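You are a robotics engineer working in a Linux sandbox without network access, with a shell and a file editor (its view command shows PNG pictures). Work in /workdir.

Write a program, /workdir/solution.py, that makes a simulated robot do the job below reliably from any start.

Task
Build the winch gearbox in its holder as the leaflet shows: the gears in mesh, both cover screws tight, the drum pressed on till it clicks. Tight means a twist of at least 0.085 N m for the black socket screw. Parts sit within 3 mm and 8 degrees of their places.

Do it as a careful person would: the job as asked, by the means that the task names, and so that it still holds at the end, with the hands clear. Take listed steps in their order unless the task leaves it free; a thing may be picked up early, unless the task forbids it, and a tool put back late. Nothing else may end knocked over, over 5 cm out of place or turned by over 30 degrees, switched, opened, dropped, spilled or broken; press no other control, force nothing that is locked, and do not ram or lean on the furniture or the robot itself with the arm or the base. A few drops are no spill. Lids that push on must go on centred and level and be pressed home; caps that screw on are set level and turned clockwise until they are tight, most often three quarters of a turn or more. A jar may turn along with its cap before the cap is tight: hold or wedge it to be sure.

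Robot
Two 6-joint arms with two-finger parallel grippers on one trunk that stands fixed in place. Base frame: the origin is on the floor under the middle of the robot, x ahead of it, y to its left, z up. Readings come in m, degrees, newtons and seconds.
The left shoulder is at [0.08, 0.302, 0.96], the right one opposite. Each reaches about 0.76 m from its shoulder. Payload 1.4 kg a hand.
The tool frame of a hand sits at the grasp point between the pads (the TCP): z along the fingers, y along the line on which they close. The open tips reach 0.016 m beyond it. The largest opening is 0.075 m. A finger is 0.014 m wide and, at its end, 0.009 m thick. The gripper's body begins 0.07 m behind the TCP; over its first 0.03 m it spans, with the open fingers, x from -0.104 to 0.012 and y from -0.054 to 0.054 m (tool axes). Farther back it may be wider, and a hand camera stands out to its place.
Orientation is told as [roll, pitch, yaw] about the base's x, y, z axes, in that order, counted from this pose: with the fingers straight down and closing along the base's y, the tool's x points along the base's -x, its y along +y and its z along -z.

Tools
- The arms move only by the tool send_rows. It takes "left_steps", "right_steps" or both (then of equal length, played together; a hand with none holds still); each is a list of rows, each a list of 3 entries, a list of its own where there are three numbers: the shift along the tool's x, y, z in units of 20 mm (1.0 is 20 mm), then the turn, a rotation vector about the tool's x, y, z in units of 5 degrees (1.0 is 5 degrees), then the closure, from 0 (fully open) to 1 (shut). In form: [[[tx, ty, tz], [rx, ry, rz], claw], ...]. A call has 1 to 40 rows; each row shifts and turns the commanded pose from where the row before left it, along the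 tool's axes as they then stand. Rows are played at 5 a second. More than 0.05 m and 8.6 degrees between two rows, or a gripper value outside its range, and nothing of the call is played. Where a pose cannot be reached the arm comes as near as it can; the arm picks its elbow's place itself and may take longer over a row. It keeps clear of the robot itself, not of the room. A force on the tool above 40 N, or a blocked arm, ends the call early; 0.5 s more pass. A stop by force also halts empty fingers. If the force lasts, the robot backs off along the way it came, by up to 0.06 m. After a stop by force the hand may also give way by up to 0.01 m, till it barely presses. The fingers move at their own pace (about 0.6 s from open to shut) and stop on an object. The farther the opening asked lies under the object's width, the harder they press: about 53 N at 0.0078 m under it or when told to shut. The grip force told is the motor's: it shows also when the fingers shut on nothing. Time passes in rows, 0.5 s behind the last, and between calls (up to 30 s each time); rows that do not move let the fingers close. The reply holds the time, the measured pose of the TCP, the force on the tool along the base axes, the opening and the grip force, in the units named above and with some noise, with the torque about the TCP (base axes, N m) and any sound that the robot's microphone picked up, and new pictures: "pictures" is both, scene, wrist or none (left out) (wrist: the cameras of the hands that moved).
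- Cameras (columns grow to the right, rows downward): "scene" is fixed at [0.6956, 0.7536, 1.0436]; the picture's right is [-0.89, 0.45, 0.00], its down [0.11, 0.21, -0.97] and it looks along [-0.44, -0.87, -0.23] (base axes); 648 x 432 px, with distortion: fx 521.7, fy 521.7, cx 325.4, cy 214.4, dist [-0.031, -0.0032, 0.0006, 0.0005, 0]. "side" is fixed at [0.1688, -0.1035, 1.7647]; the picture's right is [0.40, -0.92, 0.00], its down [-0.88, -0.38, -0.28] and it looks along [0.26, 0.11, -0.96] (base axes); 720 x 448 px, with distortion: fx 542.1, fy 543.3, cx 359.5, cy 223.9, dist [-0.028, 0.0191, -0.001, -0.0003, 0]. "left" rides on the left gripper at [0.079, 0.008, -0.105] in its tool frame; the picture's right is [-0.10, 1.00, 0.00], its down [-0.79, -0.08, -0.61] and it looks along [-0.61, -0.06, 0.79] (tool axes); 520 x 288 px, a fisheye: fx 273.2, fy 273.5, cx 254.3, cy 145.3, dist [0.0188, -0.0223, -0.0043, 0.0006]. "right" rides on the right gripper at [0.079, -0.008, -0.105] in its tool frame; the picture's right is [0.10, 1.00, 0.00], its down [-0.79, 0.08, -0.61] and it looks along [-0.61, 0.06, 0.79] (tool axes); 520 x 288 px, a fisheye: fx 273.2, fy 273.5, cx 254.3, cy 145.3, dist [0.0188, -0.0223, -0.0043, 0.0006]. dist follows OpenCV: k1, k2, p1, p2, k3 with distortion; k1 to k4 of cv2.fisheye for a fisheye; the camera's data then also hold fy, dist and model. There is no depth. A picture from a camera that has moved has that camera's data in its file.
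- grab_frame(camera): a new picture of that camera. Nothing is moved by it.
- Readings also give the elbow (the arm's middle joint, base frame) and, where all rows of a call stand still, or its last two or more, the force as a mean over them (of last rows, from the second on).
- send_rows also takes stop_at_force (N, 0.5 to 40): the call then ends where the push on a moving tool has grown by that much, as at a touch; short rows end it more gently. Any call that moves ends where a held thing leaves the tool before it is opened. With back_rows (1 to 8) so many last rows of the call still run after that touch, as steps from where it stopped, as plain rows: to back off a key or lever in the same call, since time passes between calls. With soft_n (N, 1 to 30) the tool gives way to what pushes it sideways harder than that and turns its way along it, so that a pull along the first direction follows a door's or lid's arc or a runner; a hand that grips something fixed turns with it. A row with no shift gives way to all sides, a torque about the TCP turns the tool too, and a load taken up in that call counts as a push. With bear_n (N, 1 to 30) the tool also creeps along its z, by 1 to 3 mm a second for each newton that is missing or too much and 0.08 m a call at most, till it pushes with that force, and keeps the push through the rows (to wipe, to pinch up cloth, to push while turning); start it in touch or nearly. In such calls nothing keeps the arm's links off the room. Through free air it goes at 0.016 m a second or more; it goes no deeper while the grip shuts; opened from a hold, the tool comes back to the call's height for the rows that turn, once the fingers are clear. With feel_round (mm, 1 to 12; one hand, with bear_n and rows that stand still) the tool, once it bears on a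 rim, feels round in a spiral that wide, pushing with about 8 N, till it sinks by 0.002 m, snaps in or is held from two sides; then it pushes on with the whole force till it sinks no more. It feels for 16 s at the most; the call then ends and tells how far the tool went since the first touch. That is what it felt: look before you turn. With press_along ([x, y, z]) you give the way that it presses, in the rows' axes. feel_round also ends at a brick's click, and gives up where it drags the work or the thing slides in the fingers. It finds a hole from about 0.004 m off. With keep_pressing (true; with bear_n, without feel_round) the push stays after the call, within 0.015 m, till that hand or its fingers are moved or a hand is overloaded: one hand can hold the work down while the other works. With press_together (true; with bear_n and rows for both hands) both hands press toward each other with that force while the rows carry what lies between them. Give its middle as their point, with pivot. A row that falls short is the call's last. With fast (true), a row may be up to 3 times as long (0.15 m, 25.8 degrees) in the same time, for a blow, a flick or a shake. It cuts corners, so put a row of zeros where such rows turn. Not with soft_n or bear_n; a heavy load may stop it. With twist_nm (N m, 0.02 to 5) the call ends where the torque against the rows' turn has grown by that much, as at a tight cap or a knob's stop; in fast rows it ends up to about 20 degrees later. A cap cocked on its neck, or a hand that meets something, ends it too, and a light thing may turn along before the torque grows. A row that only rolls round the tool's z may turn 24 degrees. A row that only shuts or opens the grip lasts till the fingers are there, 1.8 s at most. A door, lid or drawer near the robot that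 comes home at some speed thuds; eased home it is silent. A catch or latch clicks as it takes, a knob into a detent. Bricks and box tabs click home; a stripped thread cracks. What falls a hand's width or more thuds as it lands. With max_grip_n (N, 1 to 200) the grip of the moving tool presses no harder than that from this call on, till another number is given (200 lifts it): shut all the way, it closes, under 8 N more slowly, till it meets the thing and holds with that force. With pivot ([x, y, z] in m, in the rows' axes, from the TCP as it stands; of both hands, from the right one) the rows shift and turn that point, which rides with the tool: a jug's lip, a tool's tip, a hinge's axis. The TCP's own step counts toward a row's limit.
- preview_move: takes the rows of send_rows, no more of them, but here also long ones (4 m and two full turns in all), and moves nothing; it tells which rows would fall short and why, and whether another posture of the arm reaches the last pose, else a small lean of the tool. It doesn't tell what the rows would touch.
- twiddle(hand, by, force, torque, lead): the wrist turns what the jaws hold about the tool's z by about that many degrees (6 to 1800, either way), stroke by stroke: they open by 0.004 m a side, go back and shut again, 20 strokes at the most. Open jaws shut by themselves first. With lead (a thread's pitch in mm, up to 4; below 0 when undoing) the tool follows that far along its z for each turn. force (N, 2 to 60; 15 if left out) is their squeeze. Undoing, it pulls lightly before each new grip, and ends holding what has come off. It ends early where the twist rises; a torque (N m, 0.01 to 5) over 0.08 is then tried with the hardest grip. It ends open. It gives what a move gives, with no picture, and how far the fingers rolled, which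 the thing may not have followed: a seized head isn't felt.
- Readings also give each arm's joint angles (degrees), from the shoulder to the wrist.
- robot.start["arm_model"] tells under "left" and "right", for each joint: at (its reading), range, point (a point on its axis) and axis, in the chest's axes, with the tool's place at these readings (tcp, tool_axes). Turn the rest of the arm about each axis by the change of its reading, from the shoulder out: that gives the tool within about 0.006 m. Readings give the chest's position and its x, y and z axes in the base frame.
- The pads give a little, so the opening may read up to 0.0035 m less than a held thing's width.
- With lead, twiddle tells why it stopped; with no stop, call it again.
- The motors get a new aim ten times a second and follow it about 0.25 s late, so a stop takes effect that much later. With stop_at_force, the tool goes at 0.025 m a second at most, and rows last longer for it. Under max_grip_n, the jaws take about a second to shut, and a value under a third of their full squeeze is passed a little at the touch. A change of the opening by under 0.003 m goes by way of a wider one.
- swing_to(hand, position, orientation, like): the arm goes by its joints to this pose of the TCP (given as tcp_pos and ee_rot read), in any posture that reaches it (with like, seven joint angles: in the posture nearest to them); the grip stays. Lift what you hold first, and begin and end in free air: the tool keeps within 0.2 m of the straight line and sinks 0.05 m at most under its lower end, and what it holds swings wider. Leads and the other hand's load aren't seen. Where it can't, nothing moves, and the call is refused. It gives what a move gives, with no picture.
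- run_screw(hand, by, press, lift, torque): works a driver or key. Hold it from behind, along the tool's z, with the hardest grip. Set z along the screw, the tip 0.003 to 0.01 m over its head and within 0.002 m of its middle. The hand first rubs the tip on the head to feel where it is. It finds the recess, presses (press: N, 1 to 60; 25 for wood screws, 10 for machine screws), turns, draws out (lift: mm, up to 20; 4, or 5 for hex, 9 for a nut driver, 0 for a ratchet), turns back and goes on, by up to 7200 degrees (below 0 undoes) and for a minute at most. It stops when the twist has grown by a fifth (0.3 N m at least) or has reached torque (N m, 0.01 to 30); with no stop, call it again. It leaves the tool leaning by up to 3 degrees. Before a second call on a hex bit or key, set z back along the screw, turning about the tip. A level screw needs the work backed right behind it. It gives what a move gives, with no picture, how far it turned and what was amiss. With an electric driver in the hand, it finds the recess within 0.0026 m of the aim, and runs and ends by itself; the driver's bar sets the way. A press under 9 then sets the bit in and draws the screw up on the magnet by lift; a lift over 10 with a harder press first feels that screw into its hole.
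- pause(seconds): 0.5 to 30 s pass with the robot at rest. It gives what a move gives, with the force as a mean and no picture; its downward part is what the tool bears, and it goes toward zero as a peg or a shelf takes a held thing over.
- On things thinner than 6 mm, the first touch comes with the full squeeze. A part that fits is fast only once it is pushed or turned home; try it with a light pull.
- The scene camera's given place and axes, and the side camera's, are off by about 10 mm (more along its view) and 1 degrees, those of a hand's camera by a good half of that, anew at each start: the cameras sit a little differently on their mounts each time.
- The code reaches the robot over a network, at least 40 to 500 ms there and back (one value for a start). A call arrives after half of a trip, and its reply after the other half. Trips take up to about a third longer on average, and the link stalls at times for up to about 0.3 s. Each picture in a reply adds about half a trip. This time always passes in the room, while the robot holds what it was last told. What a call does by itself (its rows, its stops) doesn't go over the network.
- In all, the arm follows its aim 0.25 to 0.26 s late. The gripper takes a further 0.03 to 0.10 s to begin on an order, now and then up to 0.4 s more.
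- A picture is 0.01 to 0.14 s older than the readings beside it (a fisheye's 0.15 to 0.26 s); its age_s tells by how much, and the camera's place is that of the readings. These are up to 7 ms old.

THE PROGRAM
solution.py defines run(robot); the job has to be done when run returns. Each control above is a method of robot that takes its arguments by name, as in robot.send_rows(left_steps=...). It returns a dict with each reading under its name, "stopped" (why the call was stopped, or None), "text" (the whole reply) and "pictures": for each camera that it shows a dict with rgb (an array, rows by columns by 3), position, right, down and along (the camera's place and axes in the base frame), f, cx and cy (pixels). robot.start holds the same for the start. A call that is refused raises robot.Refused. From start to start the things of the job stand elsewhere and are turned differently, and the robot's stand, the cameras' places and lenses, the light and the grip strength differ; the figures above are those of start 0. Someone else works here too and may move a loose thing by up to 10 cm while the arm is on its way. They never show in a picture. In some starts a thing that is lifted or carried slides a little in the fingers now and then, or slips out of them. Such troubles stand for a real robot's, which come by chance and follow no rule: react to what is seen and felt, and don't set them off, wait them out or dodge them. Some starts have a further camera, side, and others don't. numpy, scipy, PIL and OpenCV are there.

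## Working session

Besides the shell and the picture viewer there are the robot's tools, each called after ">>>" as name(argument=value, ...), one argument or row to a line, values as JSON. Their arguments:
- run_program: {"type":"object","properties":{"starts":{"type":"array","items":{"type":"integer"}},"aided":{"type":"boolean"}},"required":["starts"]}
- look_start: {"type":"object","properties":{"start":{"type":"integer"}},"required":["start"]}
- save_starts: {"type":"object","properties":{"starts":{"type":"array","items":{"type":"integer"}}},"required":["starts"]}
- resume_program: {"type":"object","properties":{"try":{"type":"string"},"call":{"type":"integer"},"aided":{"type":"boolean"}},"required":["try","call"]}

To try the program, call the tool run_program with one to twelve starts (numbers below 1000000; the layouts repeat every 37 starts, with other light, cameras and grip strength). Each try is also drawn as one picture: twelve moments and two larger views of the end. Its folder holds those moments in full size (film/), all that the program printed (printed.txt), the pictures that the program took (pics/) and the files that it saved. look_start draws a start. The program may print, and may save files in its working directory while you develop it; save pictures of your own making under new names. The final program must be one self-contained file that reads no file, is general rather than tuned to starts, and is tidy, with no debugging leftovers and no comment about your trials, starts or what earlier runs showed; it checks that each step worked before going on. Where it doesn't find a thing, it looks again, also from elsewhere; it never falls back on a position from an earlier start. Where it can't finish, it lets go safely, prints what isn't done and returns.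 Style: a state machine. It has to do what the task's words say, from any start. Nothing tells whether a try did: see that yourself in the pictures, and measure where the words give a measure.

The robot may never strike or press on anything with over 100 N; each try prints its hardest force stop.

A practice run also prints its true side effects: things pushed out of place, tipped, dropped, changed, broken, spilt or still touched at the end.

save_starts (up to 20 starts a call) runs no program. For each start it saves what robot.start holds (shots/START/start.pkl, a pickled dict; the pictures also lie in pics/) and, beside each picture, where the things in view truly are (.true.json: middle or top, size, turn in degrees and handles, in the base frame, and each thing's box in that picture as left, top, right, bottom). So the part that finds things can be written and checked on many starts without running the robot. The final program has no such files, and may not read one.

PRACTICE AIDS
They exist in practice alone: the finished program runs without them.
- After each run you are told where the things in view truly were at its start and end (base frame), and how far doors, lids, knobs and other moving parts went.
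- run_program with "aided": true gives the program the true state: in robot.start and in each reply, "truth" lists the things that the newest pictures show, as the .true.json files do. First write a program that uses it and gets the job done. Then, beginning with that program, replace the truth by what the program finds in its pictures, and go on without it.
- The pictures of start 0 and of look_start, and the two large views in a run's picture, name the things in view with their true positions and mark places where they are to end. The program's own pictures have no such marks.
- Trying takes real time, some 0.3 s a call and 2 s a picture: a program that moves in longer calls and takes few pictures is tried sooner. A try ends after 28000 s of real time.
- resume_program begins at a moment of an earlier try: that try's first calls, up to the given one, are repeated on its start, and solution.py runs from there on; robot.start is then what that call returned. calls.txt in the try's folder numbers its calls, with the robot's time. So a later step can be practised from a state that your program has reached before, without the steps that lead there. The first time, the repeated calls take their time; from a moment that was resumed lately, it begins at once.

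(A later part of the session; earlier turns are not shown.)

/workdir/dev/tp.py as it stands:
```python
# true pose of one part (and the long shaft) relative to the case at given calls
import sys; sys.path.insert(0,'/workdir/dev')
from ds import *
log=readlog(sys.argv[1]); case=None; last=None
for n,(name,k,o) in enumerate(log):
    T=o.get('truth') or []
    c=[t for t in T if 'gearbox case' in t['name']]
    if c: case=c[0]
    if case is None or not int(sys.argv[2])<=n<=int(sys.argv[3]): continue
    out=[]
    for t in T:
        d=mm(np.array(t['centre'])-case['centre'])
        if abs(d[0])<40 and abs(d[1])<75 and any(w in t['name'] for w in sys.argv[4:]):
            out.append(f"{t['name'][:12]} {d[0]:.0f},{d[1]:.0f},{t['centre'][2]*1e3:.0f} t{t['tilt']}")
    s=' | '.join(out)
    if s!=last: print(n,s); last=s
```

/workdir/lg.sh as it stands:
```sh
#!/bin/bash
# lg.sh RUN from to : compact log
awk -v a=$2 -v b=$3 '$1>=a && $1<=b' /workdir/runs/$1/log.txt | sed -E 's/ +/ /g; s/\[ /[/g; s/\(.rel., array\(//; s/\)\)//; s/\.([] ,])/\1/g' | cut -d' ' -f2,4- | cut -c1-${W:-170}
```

```bash
cd /workdir; W=130 ./lg.sh 039_start54 112 156 | grep -v "look \|go_toward"; python3 dev/tp.py 039_start54 118 156 bush | cut -c1-120;  W=150 ./lg.sh 039_start54 460 470
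```

```text
112 twist_in wiggle 8 [0.9, 0.6, 12.8] F [-6 6 2] w 15.60 
113 hover move 11 [1.1, 1.9, 19.1] F [1 -1 -0] w 15.60 
115 thread sink touch 13 [1 , 0 , 18.9] F [1 0 0] w 15.60 STOP 
116 thread sink touch 12 [1.2, -1.4, 15.1] F [4 -4 3] w 15.60 STOP 
117 twist_in wiggle 8 [2.1, -0.9, 14.6] F [3 -5 6] w 15.60 
118 hover move 12 [1.3, 2.5, 18 ] F [3 -4 -0] w 15.60 
120 hover move 10 [1.6, 1.5, 21 ] F [1 -0 1] w 15.60 
122 thread sink touch 13 [1.5, 1 , 16.3] F [-5 4 -1] w 15.60 STOP 
123 twist_in wiggle 8 [0.1, -0.3, 11 ] F [2 1 0] w 15.60 
123 == seat bush
124 seat sink touch 6 [-0.8, 0 , 7.3] F [3 -3 11] w 15.60 
125 let_go set_opening 2 [-3.1, 1.7, 7 ] F [2 -3 10] w 24.20 
125 == inspect bush
126 rise shift 8 [440.6 -61.3 795.3] F [5 -4 -1] w 24.30 
127 see_case [439.8 -99.9 740 ] d [0 0 -0.1 -0.4 0 -0 ] share 0.65 
127 inspect [440 -61.9 748.1] d [0.1 -0.2 0 -0.2 0 0.1] share 0.25 ([0.429, -0.062, 0.755], 0, 139.0)
127 likeness 0.01
127 == feel bush
128 rise shift 1 [441.7 -61.4 796.9] F [-5 4 -0] w 24.30 
129 feel_over set_opening 2 [440.2 -59.3 794 ] F [4 -4 -0] w 0.00 
131 feel_over touch 13 [439.8 -61.9 786.2] F [-3 4 -1] w 0.00 STOP 
132 rise shift 2 [440.3 -63.3 793.3] F [-4 4 -0] w 0.00 
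132 == take_again bush
133 take_again set_opening 2 [440.5 -63.5 793.6] F [-5 5 0] w 23.80 
134 descend move 4 [438.3 -61.3 778.4] F [1 1 -1] w 23.80 
135 close_on set_opening 2 [441.9 -61.9 780.1] F [3 -3 0] w 0.00 
135 !! TROUBLE the fingers stand 0 mm apart on the bush
135 == recover bush
136 recover set_opening 2 [441.1 -61.9 780.8] F [0 0 0] w 31.00 
136 == feel bush
137 rise shift 3 [439.9 -61.1 787.8] F [-1 -0 -2] w 31.00 
138 feel_over set_opening 2 [440.1 -61 787.9] F [2 -2 -1] w 0.00 
140 feel_over touch 13 [441.7 -61.2 786.1] F [1 0 -0] w 0.00 STOP 
141 rise shift 2 [443 -62.2 791.1] F [1 -2 -0] w 0.00 
141 == take_again bush
142 take_again set_opening 2 [441.8 -61.1 790.3] F [1 -1 -1] w 24.10 
143 descend move 5 [440.7 -60.4 780.4] F [2 -1 -0] w 24.10 
144 close_on set_opening 2 [440.4 -60 779 ] F [1 -1 0] w 0.00 
144 !! TROUBLE the fingers stand 0 mm apart on the bush
144 == recover bush
145 recover set_opening 2 [441.5 -62.2 781.7] F [-4 4 0] w 30.90 
145 == feel bush
146 rise shift 3 [440.7 -61 786.4] F [-3 4 -1] w 30.90 
147 feel_over set_opening 2 [440.8 -61.3 787.7] F [-2 2 -1] w 0.20 
149 feel_over touch 13 [440.4 -61.9 780.5] F [-4 4 0] w 0.20 STOP 
150 rise shift 2 [441.7 -62.6 787.7] F [-5 4 1] w 0.20 
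150 == choose bush
150 plan bush [468.1 -205.3 740 ] right (-36, 4, 0) 31.00 goal [439.8 -121.9 748.7] 60 step 9.87 tilt 4
150 == approach bush
153 see_thing [468.8 -205.4 740 ] d [0 0 0 0.7 -0.1 -0 ] share 0.60 ([0.459, -0.206, 0.747], 0, -23.0)
153 likeness 0.85
153 == grip bush
154 descend move 4 [468 -204.4 771.2] F [0 0 1] w 31.30 
155 see_thing [468.9 -205.4 740 ] d [0 0 0 0 -0 0] share 0.66 ([0.459, -0.206, 0.747], 0, -23.0)
155 likeness 0.86
156 descend move 3 [467.8 -204.9 764.4] F [-0 -0 0] w 31.30 
118 bronze bush 2,41,765 t1
120 bronze bush 1,39,769 t1
122 bronze bush 2,38,763 t1
123 bronze bush 1,38,758 t1
124 bronze bush 0,38,756 t1
125 bronze bush -1,38,755 t0
460 run_down move 14 [440.1 -43.3 809.4] F [6 4 0] w 8.10 ('T', 0.07, 45) 
461 run_down move 14 [440.1 -42.2 807.7] F [-2 -2 -1] w 19.90 ('T', -0.04, 134) 
462 run_down move 14 [441.4 -41.3 809.2] F [-7 -5 0] w 8.20 ('T', 0.03, 45) 
463 run_down move 14 [440.2 -41.1 807.7] F [-2 -2 -0] w 20.10 ('T', -0.06, 134) 
464 STOP stopped in row 14 (right hand): the held thing left the tool; the commanded pose is now the measured one
464 !! TROUBLE the part has slipped out of the fingers
464 == recover screw
465 recover set_opening 2 [442.3 -41.2 811.8] F [-3 -2 -0] w 19.90 
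465 == choose screw
465 == reach_screw screw
466 go_toward move 10 [441.3 -42.1 831.1] F [-1 -1 0] w 19.90 
467 look reach_screw [-0.9 -0.9 -0.4] 
467 see_case [440 -99.4 740 ] d [-0 -0 0.3 -0.1 0.2 0 ] share 0.48 
467 reach_screw [439.9 -41.1 779.1] d [0.3 -0.1 -0 0 0.2 -0.1] share 0.76 ([0.43, -0.042, 0.787], 0, -82.0)
468 go_toward move 24 [441.4 -41.4 828.2] F [2 -0 1] w 19.90 
469 look reach_screw [-0.2 -0.3 -0 ] 
469 see_case [440 -99.5 740 ] d [-0 0 0 -0 -0.1 0 ] share 0.41 
469 reach_screw [439.8 -41.4 779 ] d [0.2 0.1 0 -0.1 0.1 -0.1] share 0.77 ([0.43, -0.042, 0.787], 0, -82.0)
470 descend move 4 [440.4 -41.6 815.5] F [-1 -2 1] w 19.90 
```

```bash
cd /workdir && wc -l src/*.py && ls dev ex
```

```text
   118 src/a_geom.py
   285 src/b_shot.py
   283 src/c_arm.py
   225 src/d_shapes.py
    92 src/e_relief.py
   456 src/f_bench.py
   417 src/g_plan.py
   648 src/h_job.py
  2524 total
dev:
bench_at.py
det.py
ds.py
ed.py
harness.py
heldset.py
hunts.py
inhand.py
jobdev.py
lib.py
meas.py
mock.py
pecks.py
prev.py
replay.py
seen.py
shadow.py
shots.py
survey.py
t_cmd.py
t_cmd2.py
t_det.py
t_fall.py
t_held.py
t_lab.py
t_loc.py
t_plan.py
t_slide.py
t_tr.py
tc.py
tp.py
tr.py
truthbench.py
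wig.py

ex:
common.py
common2.py
common3.py
common4.py
e1.py
e10.py
e11.py
e12.py
e13.py
e14.py
e15.py
e16.py
e17.py
e18.py
e19.py
e2.py
e20.py
e21.py
e22.py
e23.py
e24.py
e3.py
e4.py
e5.py
e6.py
e7.py
e8.py
e9.py
none.py
```

```bash
cd /workdir && cat src/h_job.py | head -520
```

```text
# --------------------------------------------------------------------------
# The job
# --------------------------------------------------------------------------

# Views as (x, y, z, yaw, tilt) for the left hand, mirrored for the right. The first are for
# finding the case; in the survey, x and y count from the case.
OVERVIEWS = ((0.25, 0.02, 0.92, -15, -10), (0.33, 0.06, 0.88, -15, -10), (0.36, 0.0, 0.92, -40, 0),
             (0.28, 0.12, 0.92, -10, -10))
SURVEY = ((-0.11, 0.06, 0.88, -10, -15), (0.01, 0.06, 0.87, -15, -10), (0.13, 0.11, 0.88, -15, 15),
          (0.14, 0.25, 0.88, 25, 5), (0.09, 0.32, 0.87, -60, -15), (0.0, 0.20, 0.87, 30, -15),
          (-0.10, 0.25, 0.88, 0, -15))
PARK = (0.24, 0.43, 0.95, 0, 0)

# For the parts that can catch on a neighbour a little over their seat: the degrees over which
# to vary their turn, and the way along the case that leads away from that neighbour.
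CATCHES = {'orange gear': (12, 1), 'pinion': (36, 1), 'blue gear': (12, -1), 'cover': (2, 0)}
WIDE = ('orange gear', 'blue gear', 'drum')     # these hide the case when they are close over it
SEATED = 2.5 * MM                           # how far over its seat a part may seem to stop
PECK = 3.5 * MM                             # how far past a level the hand aims to try whether a part passes
SCREW_HOME = 38 * MM                        # the height of a tight screw's foot
RUN_DOWN = 1300                             # degrees from a screw's first thread to its seat
STARTED = 300                               # degrees after which its thread holds it
TIGHT = 0.13                                # N m, with room for the errors of the reading
MOST_PRESS = 26                             # N on the drum
MOST_TOUCHES = 24                           # in one search for a hole
MOST_TROUBLES = 8                           # in one step
MOST_PLANS = 20                             # in one step


def view_of(arm, view, origin=(0.0, 0.0)):
    x, y, z, yaw, tilt = view
    side = SIDE[arm.hand]
    return within_reach(arm, Pose([max(origin[0] + x, 0.22), origin[1] + side * y, z], attitude(side * yaw, tilt)), EASY)


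class Job:
    """The state machine: each state is a method that returns the next state."""

    def __init__(self, robot):
        self.robot = robot
        self.arms = [Arm(robot, hand) for hand in HANDS]
        self.arm = self.arms[1]
        self.bench = Bench()
        self.todo = list(LEAFLET)
        self.plan = None
        self.thing = None           # the part that is being worked on
        self.held = None            # the pose of the part in the hand, in the tool frame
        self.target = None          # the pose in which that part is about to enter
        self.stroke = None          # the headings from and to which the hand turns a screw
        self.lightly = True         # whether the joints' friction lets the hand feel a light touch
        self.troubles = self.plans = 0

    def run(self):
        state = self.orient
        while state:
            try:
                state = state()
            except (Trouble, self.robot.Refused) as trouble:
                print(f'{state.__name__}: {trouble}')
                self.troubles += 1
                state = None if state == self.finish else self.recover if self.troubles < MOST_TROUBLES else self.finish
        for step in self.todo:
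            print(f'not done: {step.work} the {step.kind}')

    # ---- moving ----

    def use(self, arm):
        """Makes this the working arm, with the other one out of its way."""
        if arm is not self.arm:
            self.go_toward(view_of(self.arm, PARK))
            self.arm = arm

    def way_to(self, goal, margin=EASY):
        """Poses that take the hand up, over everything, and down to a goal."""
        arm, start = self.arm, self.arm.pose
        skin = gripper_skin(round(max(arm.width, OPENING * (1 - arm.claw)), 2))
        if self.held:
            skin = np.r_[skin, self.held @ self.thing.shape.skin()]
        over = way_over(arm, start, arm.beside(goal).shifted(UP * 0.015), self.bench.relief(), skin, margin)
        rise, fall = way_up(arm, start, over[0].p[2]), way_up(arm, goal, over[-1].p[2])
        return rise[1:] + over + [arm.beside(pose) for pose in fall[:1:-1]] + fall[1::-1]

    def go_toward(self, goal):
        """Whether the hand gets to a goal. Where friction or a joint's end leaves it short, it sets out again."""
        arm = self.arm
        for margin in (EASY, 1.5 * EASY, 2.5 * EASY):
            stopped = arm.move(*self.way_to(goal, margin), step=0.04, learn=0.4)
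            if stopped:
                raise Trouble(stopped)
            if norm(arm.pose.p - goal.p) < 0.015 and angle_between(arm.pose.R, goal.R) < 5:
                return True
        return False

    def travel(self, goal):
        if not self.go_toward(goal):
            raise Trouble('the hand did not get to its place')

    def descend(self, pose):
        """Takes the open fingers down to a pose under them."""
        over = pose.shifted(UP * np.clip(self.arm.pose.p[2] - pose.p[2] - 2 * MM, 3 * MM, 0.02))
        if self.arm.move(over, pose, step=4 * MM, learn=0.7, stop_at_force=18):
            raise Trouble(f'the hand met something on the way down to the {self.thing.kind}')

    def rise(self, height):
        self.arm.shift(UP * height, step=4 * MM)

    @property
    def part(self):
        """The pose of the part in the hand."""
        return self.arm.pose @ self.held

    @property
    def height(self):
        """How high over the table the foot of the part in the hand is."""
        return self.part.p[2] - TABLE

    @property
    def width(self):
        """How wide the thing is where it is gripped."""
        return (self.plan or GRIPS['screw']).width

    def holding(self, pose, height):
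        """The tool's pose with the held part on the upright line of a pose, at this height."""
        return Pose(at(pose.p, TABLE + height), pose.R) @ self.held.inv()

    def hop(self, height):
        """Lifts the held part straight to this height, and brings it onto the target's line there."""
        self.arm.move(self.holding(self.part, height), self.holding(self.target, height), step=3 * MM)

    def hover(self, level):
        """Brings the held part onto the target's line from its side, a little over a level."""
        top = self.holding(self.target, level + 9 * MM)
        self.arm.move(self.holding(self.part, max(self.height, level + 9 * MM)), self.arm.beside(top),
                      self.arm.beside(top).shifted(-UP * MM), top.shifted(-UP * 2 * MM), top.shifted(-UP * 5 * MM),
                      step=3 * MM, learn=0.4)

    def sink(self, level, rim=None, past=6 * MM):
        """Lowers the held part, aiming a little past a level; whether it was stopped there, on the rim or elsewhere.

        The joints' friction can feel like a touch, so a stop at another height is tried more firmly.
        """
        for count in range(5):
            before = self.height
            stopped = self.arm.touch(before - level + past, 8 if self.lightly and not count else 12)
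            self.check_grip()
            stuck = count and self.height > before - MM
            if count and not stuck:
                self.lightly = False
            if stuck or not stopped or self.height < level + SEATED or (rim and abs(self.height - rim) < 2 * MM):
                break
        return stopped

    def passes(self, level, unloaded=np.inf):
        """Whether the held part gets under a level. If it stops there, it bears too lightly to tip a shaft.

        That it bears shows in the force, which is unloaded without, or in the hand's sliding aside.
        """
        start = self.part.p

        def bears():
            return self.arm.force[2] > unloaded + 3 or norm((self.part.p - start)[:2]) > 2.5 * MM

        def under():
            return self.height < level - PECK / 2

        if not (under() or self.sink(level, past=PECK) or under() or bears()):
            self.arm.touch(PECK / 2, 8)
        return under() and not bears()

    def feel_over(self, point, over, under, opening):
        """How high over a point the fingertips meet something, feeling from so far over it to so far under it."""
        arm, over = self.arm, over + 4 * MM
        home = tips_at(point, attitude(arm.pose.yaw, np.clip(arm.pose.tilt, -7, 10)))
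        self.rise(max(home.p[2] + over - arm.pose.p[2], MM))
        arm.set_opening(opening)
        self.travel(home.shifted(UP * over))
        arm.touch(over + under + 3.5 * MM, 7)
        height = arm.pose.p[2] - home.p[2]
        self.rise(6 * MM)
        return height

    def close_on(self):
        """Grips the thing, and works out how it sits in the hand."""
        arm, before = self.arm, self.arm.reading()
        arm.set_opening(0, max_grip_n=200)
        self.check_grip()
        arm.look()
        self.held = between_pads(self.thing, arm.correction.true(before.toward(arm.reading(), 0.6)))

    def check_grip(self):
        if abs(self.arm.width + 1.5 * MM - self.width) > 2.8 * MM:
            raise Trouble(f'the fingers stand {self.arm.width / MM:.0f} mm apart on the {self.thing.kind}')

    def let_go(self):
        self.arm.set_opening(self.width + LET_GO)
        self.held = None

    # ---- seeing ----

    def measure(self, shot, outline, pose, covariance, search=2.0):
        return align(shot, outline, pose, covariance, search)

    def see_thing(self, shot, doubt):
        """Measures the thing where it's thought to be, give or take doubt millimetres."""
        thing = self.thing
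        if thing.kind in SHAFTS and thing.upright:
            measured = self.see_block(shot)
            pose, share, _ = shaft_fit(shot, thing.pose, 1 if measured else doubt)
            pose, there = thing.pose if measured else pose, share > 0.4
        else:
            spread = freedom((0, 0, 2 * (thing.kind == 'cover' or not thing.upright)), (doubt, doubt, 0))
            pose, share = self.measure(shot, thing.shape.outline, thing.pose, spread)
            if share < 0.6 and thing.kind != 'cover':
                other = align(shot, thing.shape.outline, centred(shot, thing).pose, spread, 2)
                pose, share = other if other[1] > share + 0.05 else (pose, share)
            colour = Thing(thing.kind, pose).likeness(shot)[0]
            there = share > 0.65 or share + colour > (1 if thing.kind == 'cover' else 0.75)
        if there:
            thing.pose = pose
        elif not thing.examined:
            raise Trouble(f'the {thing.kind} is not where it was')

    def see_block(self, shot):
        """Measures the block, whose holes tell best where the shafts' feet are; whether it could."""
        bench, pivot = self.bench, Pose(self.thing.pose.p)
        starts = [pivot @ Pose([0, 0, 0], spin(yaw)) @ pivot.inv() @ bench.block for yaw in (-6, -3, 0, 3, 6)]
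        pose, share = max((align(shot, block_outline, start, freedom((0, 0, 1.5), (2, 2, 0)), 2) for start in starts),
                          key=lambda fit: fit[1])
        if share > 0.45:
            for shaft in bench.loose:
                if shaft.kind in SHAFTS and shaft.upright:
                    shaft.pose = Pose(pose @ (bench.block.inv() @ shaft.pose.p))
            bench.block = pose
        return share > 0.45

    def see_case(self, shot):
        pose, share = self.measure(shot, case_outline, self.bench.case, freedom((0, 0, 0.5), (0.7, 0.7, 0)), 2)
        if share > 0.4:
            self.bench.case = pose

    def is_screw(self, shot):
        """Whether what was taken for the spacer from afar is a screw."""
        thing = self.thing
        screws = [screw.on_level(thing.underside) for screw in bearings('screw', thing.middle, LEANS['screw'][:2])]
        shares = [align(shot, guess.shape.outline, centred(shot, guess).pose, freedom(shifts=(1.5, 1.5, 0)), 2)[1]
                  for guess in [thing] + screws]
        return max(shares[1:]) > shares[0] + 0.12

    def views_from(self, poses):
        """Pictures from these poses, with the fingers open."""
        self.arm.claw, shots = 0.0, []
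        for pose in poses:
            self.go_toward(pose)
            shots.append(self.arm.look())
        return shots

    def calibrate(self, pictures):
        """Finds the camera's place on the hand and the arm's errors; gives the located pictures."""
        arm = self.arm
        arm.mount = camera_on_tool(pictures, arm.nominal, arm.width)
        arm.correction = Correction(arm.hand)
        shots = [arm.look(picture) for picture in pictures]
        if self.bench.case:
            arm.correction.shift_base(max(SQUARES, key=lambda shift: agreement(
                shots, [self.bench.case.shifted(-shift) @ solid for solid in CASE_SOLIDS], ('purple',))))
        return [arm.look(picture) for picture in pictures]

    # ---- states: finding things ----

    def orient(self):
        """Looks for the case from above."""
        self.use(self.arms[0])
        pictures = [self.arm.snap()]
        for view in OVERVIEWS:
            self.go_toward(view_of(self.arm, view))
            pictures.append(self.arm.snap())
            if len(pictures) > 2:
                self.bench.case = find_case(self.calibrate(pictures[::-1]))
                if self.bench.case:
                    return self.survey
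        raise Trouble('the case is not in view')

    def survey(self):
        """Looks over the whole table with both hands."""
        shots = []
        for arm in sorted(self.arms, key=lambda arm: arm is not self.arm):
            self.use(arm)
            arm.claw = 0.0
            pictures = []
            for view in SURVEY:
                self.go_toward(view_of(arm, view, self.bench.case.p))
                pictures.append(arm.snap())
            shots += [arm.look(picture) for picture in pictures] if self.bench.block else self.calibrate(pictures)
        if not self.bench.fitted:
            self.bench.case = find_case(shots) or self.bench.case
        self.bench.read(shots, [step.kind for step in self.todo if step.work == 'fit'])
        return self.choose

    def search(self):
        """Looks around the place where the thing was last."""
        arm, last = self.arm, self.thing.pose.p
        over = np.array([max(last[0], PORCH + 0.015), last[1], TABLE + 0.14])
        shots = self.views_from(within_reach(arm, Pose(over, attitude(yaw - swivel(arm, Pose(over)), -10)), EASY)
                                for yaw in (0, -60, 60))
        return self.examine if self.bench.find_again(shots, self.thing) else self.survey

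    def examine(self):
        """Looks closely at the thing from two sides, to know how it lies and to take it unseen."""
        thing, self.plan = self.thing, None
        arm, poses = plan_views(self.arms, self.bench, thing)
        self.use(arm)
        shots = self.views_from(poses)
        thing.examined = self.bench.find_again(shots, thing)
        for shot in shots:
            self.see_thing(shot, 1.5)
        thing.examined = True
        return self.choose

    def choose(self):
        """Plans the next step of the leaflet, or what has to be done before it."""
        if not self.todo or self.plans >= MOST_PLANS:
            return self.finish
        step, self.plan, self.thing, self.stroke = self.todo[0], None, None, None
        self.plans += 1
        if step.work != 'fit':
            return self.reach_screw
        if not self.bench.of_kind(step.kind):
            raise Trouble(f'the {step.kind} was not found')
        for self.thing in self.bench.of_kind(step.kind):
            if not self.thing.upright and not self.thing.examined:
                return self.examine
        self.plan = plan_step(self.arms, self.bench, step)
        self.thing = self.plan and self.plan.thing
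        if not self.plan:
            raise Trouble(f'no way was found to take the {step.kind}')
        return self.examine if self.plan.blind and not self.thing.examined else self.approach

    # ---- states: handling a part ----

    def approach(self):
        """Goes over the thing, and makes sure that it is there."""
        plan, thing = self.plan, self.thing
        self.use(plan.arm)
        self.arm.claw = 1 - plan.opening / OPENING
        grasp, before = plan.grasp(), thing.pose.p
        clear = self.bench.relief().lift(grasp @ gripper_skin(plan.opening)) + 0.01
        over = within_reach(self.arm, grasp.shifted(UP * clear))
        if grasp.p[0] < PORCH and not self.arm.can_pass(self.way_to(over) + [grasp]):
            self.arm.barred.append(grasp)
            return self.choose
        self.travel(over)
        shot = self.arm.look()
        if plan.blind:
            return self.grip
        if thing.kind == 'spacer' and self.is_screw(shot):
            self.bench.swap_names(thing, 'screw')
            return self.examine
        self.see_thing(shot, 2.5)
        return self.choose if norm(thing.pose.p - before) > 6 * MM else self.grip

    def grip(self):
        plan, thing = self.plan, self.thing
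        self.descend(plan.grasp().shifted(UP * 7 * MM))
        shot = self.arm.look()
        if not plan.blind:
            self.see_thing(shot, 1)
        self.descend(plan.grasp())
        self.close_on()
        self.bench.loose.remove(thing)
        self.arm.clicked = False
        return self.carry

    def carry(self):
        """Brings the part over its place."""
        step, self.target = self.plan.step, self.plan.goal
        self.lightly = True
        clear = 0.015 if step is None else step.entry - step.seat + (0.028 if step.kind in WIDE else 0.015)
        self.travel(within_reach(self.arm, self.target.shifted(UP * clear) @ self.held.inv()))
        self.check_grip()
        if step is None:
            return self.set_down
        self.see_case(self.arm.look())
        self.target = Pose(self.bench.case @ at((0, step.place), 0),
                           self.bench.case.R if step.kind == 'cover' else self.target.R)
        return self.thread

    def set_down(self):
        """Leaves the part on the mat."""
        thing, level = self.thing, self.plan.goal.p[2] - TABLE
        self.sink(level)
        if self.height > level + 8 * MM:
            raise Trouble(f'the {thing.kind} did not get down to the mat')
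        left = Thing(thing.kind, self.part)
        thing.pose, thing.examined = left.rested().pose, False
        self.let_go()
        self.bench.loose.append(thing)
        return self.choose if left.upright and not self.troubles else self.examine

    def thread(self):
        """Finds the hole or the shaft with light touches, each beside those that missed."""
        step = self.plan.step
        lean = self.bench.leans.get(OUT if step.kind == 'cover' else step.place, np.zeros(3))
        middle, proud = self.target.shifted(lean), 0.0
        hunt = Hunt(self.arm.pose.yaw, (1 + 0.3 * self.troubles) * MM)
        for _ in range(MOST_TOUCHES):
            self.target = middle.shifted(hunt.best())
            self.hover(step.entry + max(proud, 0))
            self.arm.look()
            poised, unloaded = self.part, self.arm.force[2]
            if not hunt.promising(poised.p - middle.p):
                continue
            if step.kind in ON_SHAFT:
                entered = self.passes(step.entry, unloaded) and self.passes(step.entry - 4.5 * MM, unloaded)
            else:
                self.sink(step.seat, step.entry)
                entered = self.height < (step.entry - 7.5 * MM if step.kind in SHAFTS else step.seat + SEATED)
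            touched = self.part
            if entered or step.kind == 'bush' and self.twist_in():
                self.target = self.target.shifted(-lean)
                if norm(lean) > 1.2 * MM:
                    self.arm.shift(-lean - UP * MM)
                return self.press if step.kind == 'drum' else self.seat
            hunt.missed(poised.toward(touched, 0.35 if step.kind in ON_SHAFT else 0.8).p - middle.p)
            before, proud = proud, touched.p[2] - TABLE - step.entry
            if min(before, proud) > SEATED:     # the part has slid in the fingers
                self.held = self.arm.pose.inv() @ self.part.shifted(-UP * min(before, proud))
                proud = 0.0
        raise Trouble(f'the {step.kind} does not go in')

    def twist_in(self):
        """Presses a bush on the rim of its bore, turning it to and fro; whether it has entered."""
        inside = self.plan.step.entry - 3.4 * MM
        if self.height > inside:
            self.arm.wiggle(self.part.p, [7, 14, 7, 0, -7, -14, -7, 0], 4.5 * MM)
        return self.height < inside

    def seat(self):
        """Lowers the part to its seat. One that catches, as a gear on its mate's teeth, is lifted and turned a little."""
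        step, first = self.plan.step, self.target
        pitch, away = CATCHES.get(step.kind, (0, 0))
        found = at(first.p - self.bench.case @ at((0, step.place), 0), 0)
        for misses in range(9 if pitch else 1 if step.kind == 'bush' else 4):
            if misses:
                self.target = Pose(first.p + self.bench.case.R[:, 1] * away * 0.7 * MM - found * (misses % 3) / 2,
                                   spin(wrap(misses * 0.382, 1) * pitch) @ first.R)
                self.hop(self.height + 5 * MM)
            if self.height > step.seat + (SEATED if pitch else SEATED / 2) and (not pitch or self.passes(step.seat + 8 * MM)):
                self.sink(step.seat)
            if self.height < step.seat + SEATED:
                break
        return self.release

    def press(self):
        """Presses the drum on till it clicks."""
        arm = self.arm
        self.sink(self.plan.step.seat)
        for _ in range(10):
            if arm.clicked or arm.force[2] > MOST_PRESS:
                break
            arm.shift(-UP * 2 * MM, step=MM, settle=2)
        return self.release

    def release(self):
        step, thing = self.plan.step, self.thing
        seated = self.height < step.seat + SEATED
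        thing.pose = self.bench.case @ Pose([0, step.place, step.seat])
        self.bench.leans.pop(OUT if step.kind == 'cover' else step.place, None)
        self.let_go()
        self.bench.fitted.append(thing)
        return self.inspect if seated else self.feel

    def feel(self):
        """Presses with the fingertips on a part that may not be home, and so feels how high it stands."""
        step, thing = self.plan.step, self.thing
        thing.pose = self.bench.case @ Pose([0, step.place, step.seat])
        slack = (7.5 if step.kind == 'screw' else 3.5) * MM
        proud = self.feel_over(thing.pose @ at((0, 0), thing.shape.height), step.entry - step.seat, slack,
                               9 * MM if step.kind in ON_SHAFT else 0)
        if proud < -slack:
            self.bench.fitted.remove(thing)
            raise Trouble(f'the {thing.kind} is not at its place')
        if proud < SEATED:
            return self.fasten
        thing.pose = thing.pose.shifted(UP * proud)
        return self.take_again

    def take_again(self):
        """Grips a part that stands too high, to seat it once more. A cocked bush has to stand on the mat first."""
        plan, thing, arm = self.plan, self.thing, self.arm
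        self.troubles += 1
        if self.troubles >= MOST_TROUBLES:
            raise Trouble(f'the {thing.kind} does not go down to its seat')
        plan.width = GRIPS[thing.kind].width
        arm.set_opening(plan.width + LET_GO)
        self.descend(grasp_of(thing, arm.pose.yaw - thing.pose.yaw, arm.pose.tilt))
        self.close_on()
        self.bench.fitted.remove(thing)
        self.target = thing.pose
        return {'drum': self.press, 'bush': self.put_aside}.get(thing.kind, self.seat)

    def inspect(self):
        """Sees whether the part, and the shaft in it, have stayed where they belong. In doubt, the fingers have to feel it."""
        thing, place = self.thing, self.plan.step.place
        self.rise(0.03)
        shot = self.arm.look()
        self.see_case(shot)
        share = self.measure(shot, thing.shape.outline, thing.pose, freedom((1, 1, 0.5), (0.5, 0.5, 1)), 2)[1]
        if thing.kind in SHAFTS + ('spacer', 'blue gear'):
            top = self.bench.case @ Pose([0, place, SHAFT_TOPS[place]])
            lean, stands = shaft_top(shot, top)
            self.bench.leans[place] = 0.8 * lean * (stands > 0.35)
            if thing.kind in SHAFTS:
                share = stands
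            elif stands < 0.3 and self.feel_over(top.p, 0, 5 * MM, 0) < -5 * MM:
                print(f'the shaft has toppled with the {thing.kind}')
                return self.finish
        return self.fasten if max(share, thing.likeness(shot)[0]) > 0.3 else self.feel
```

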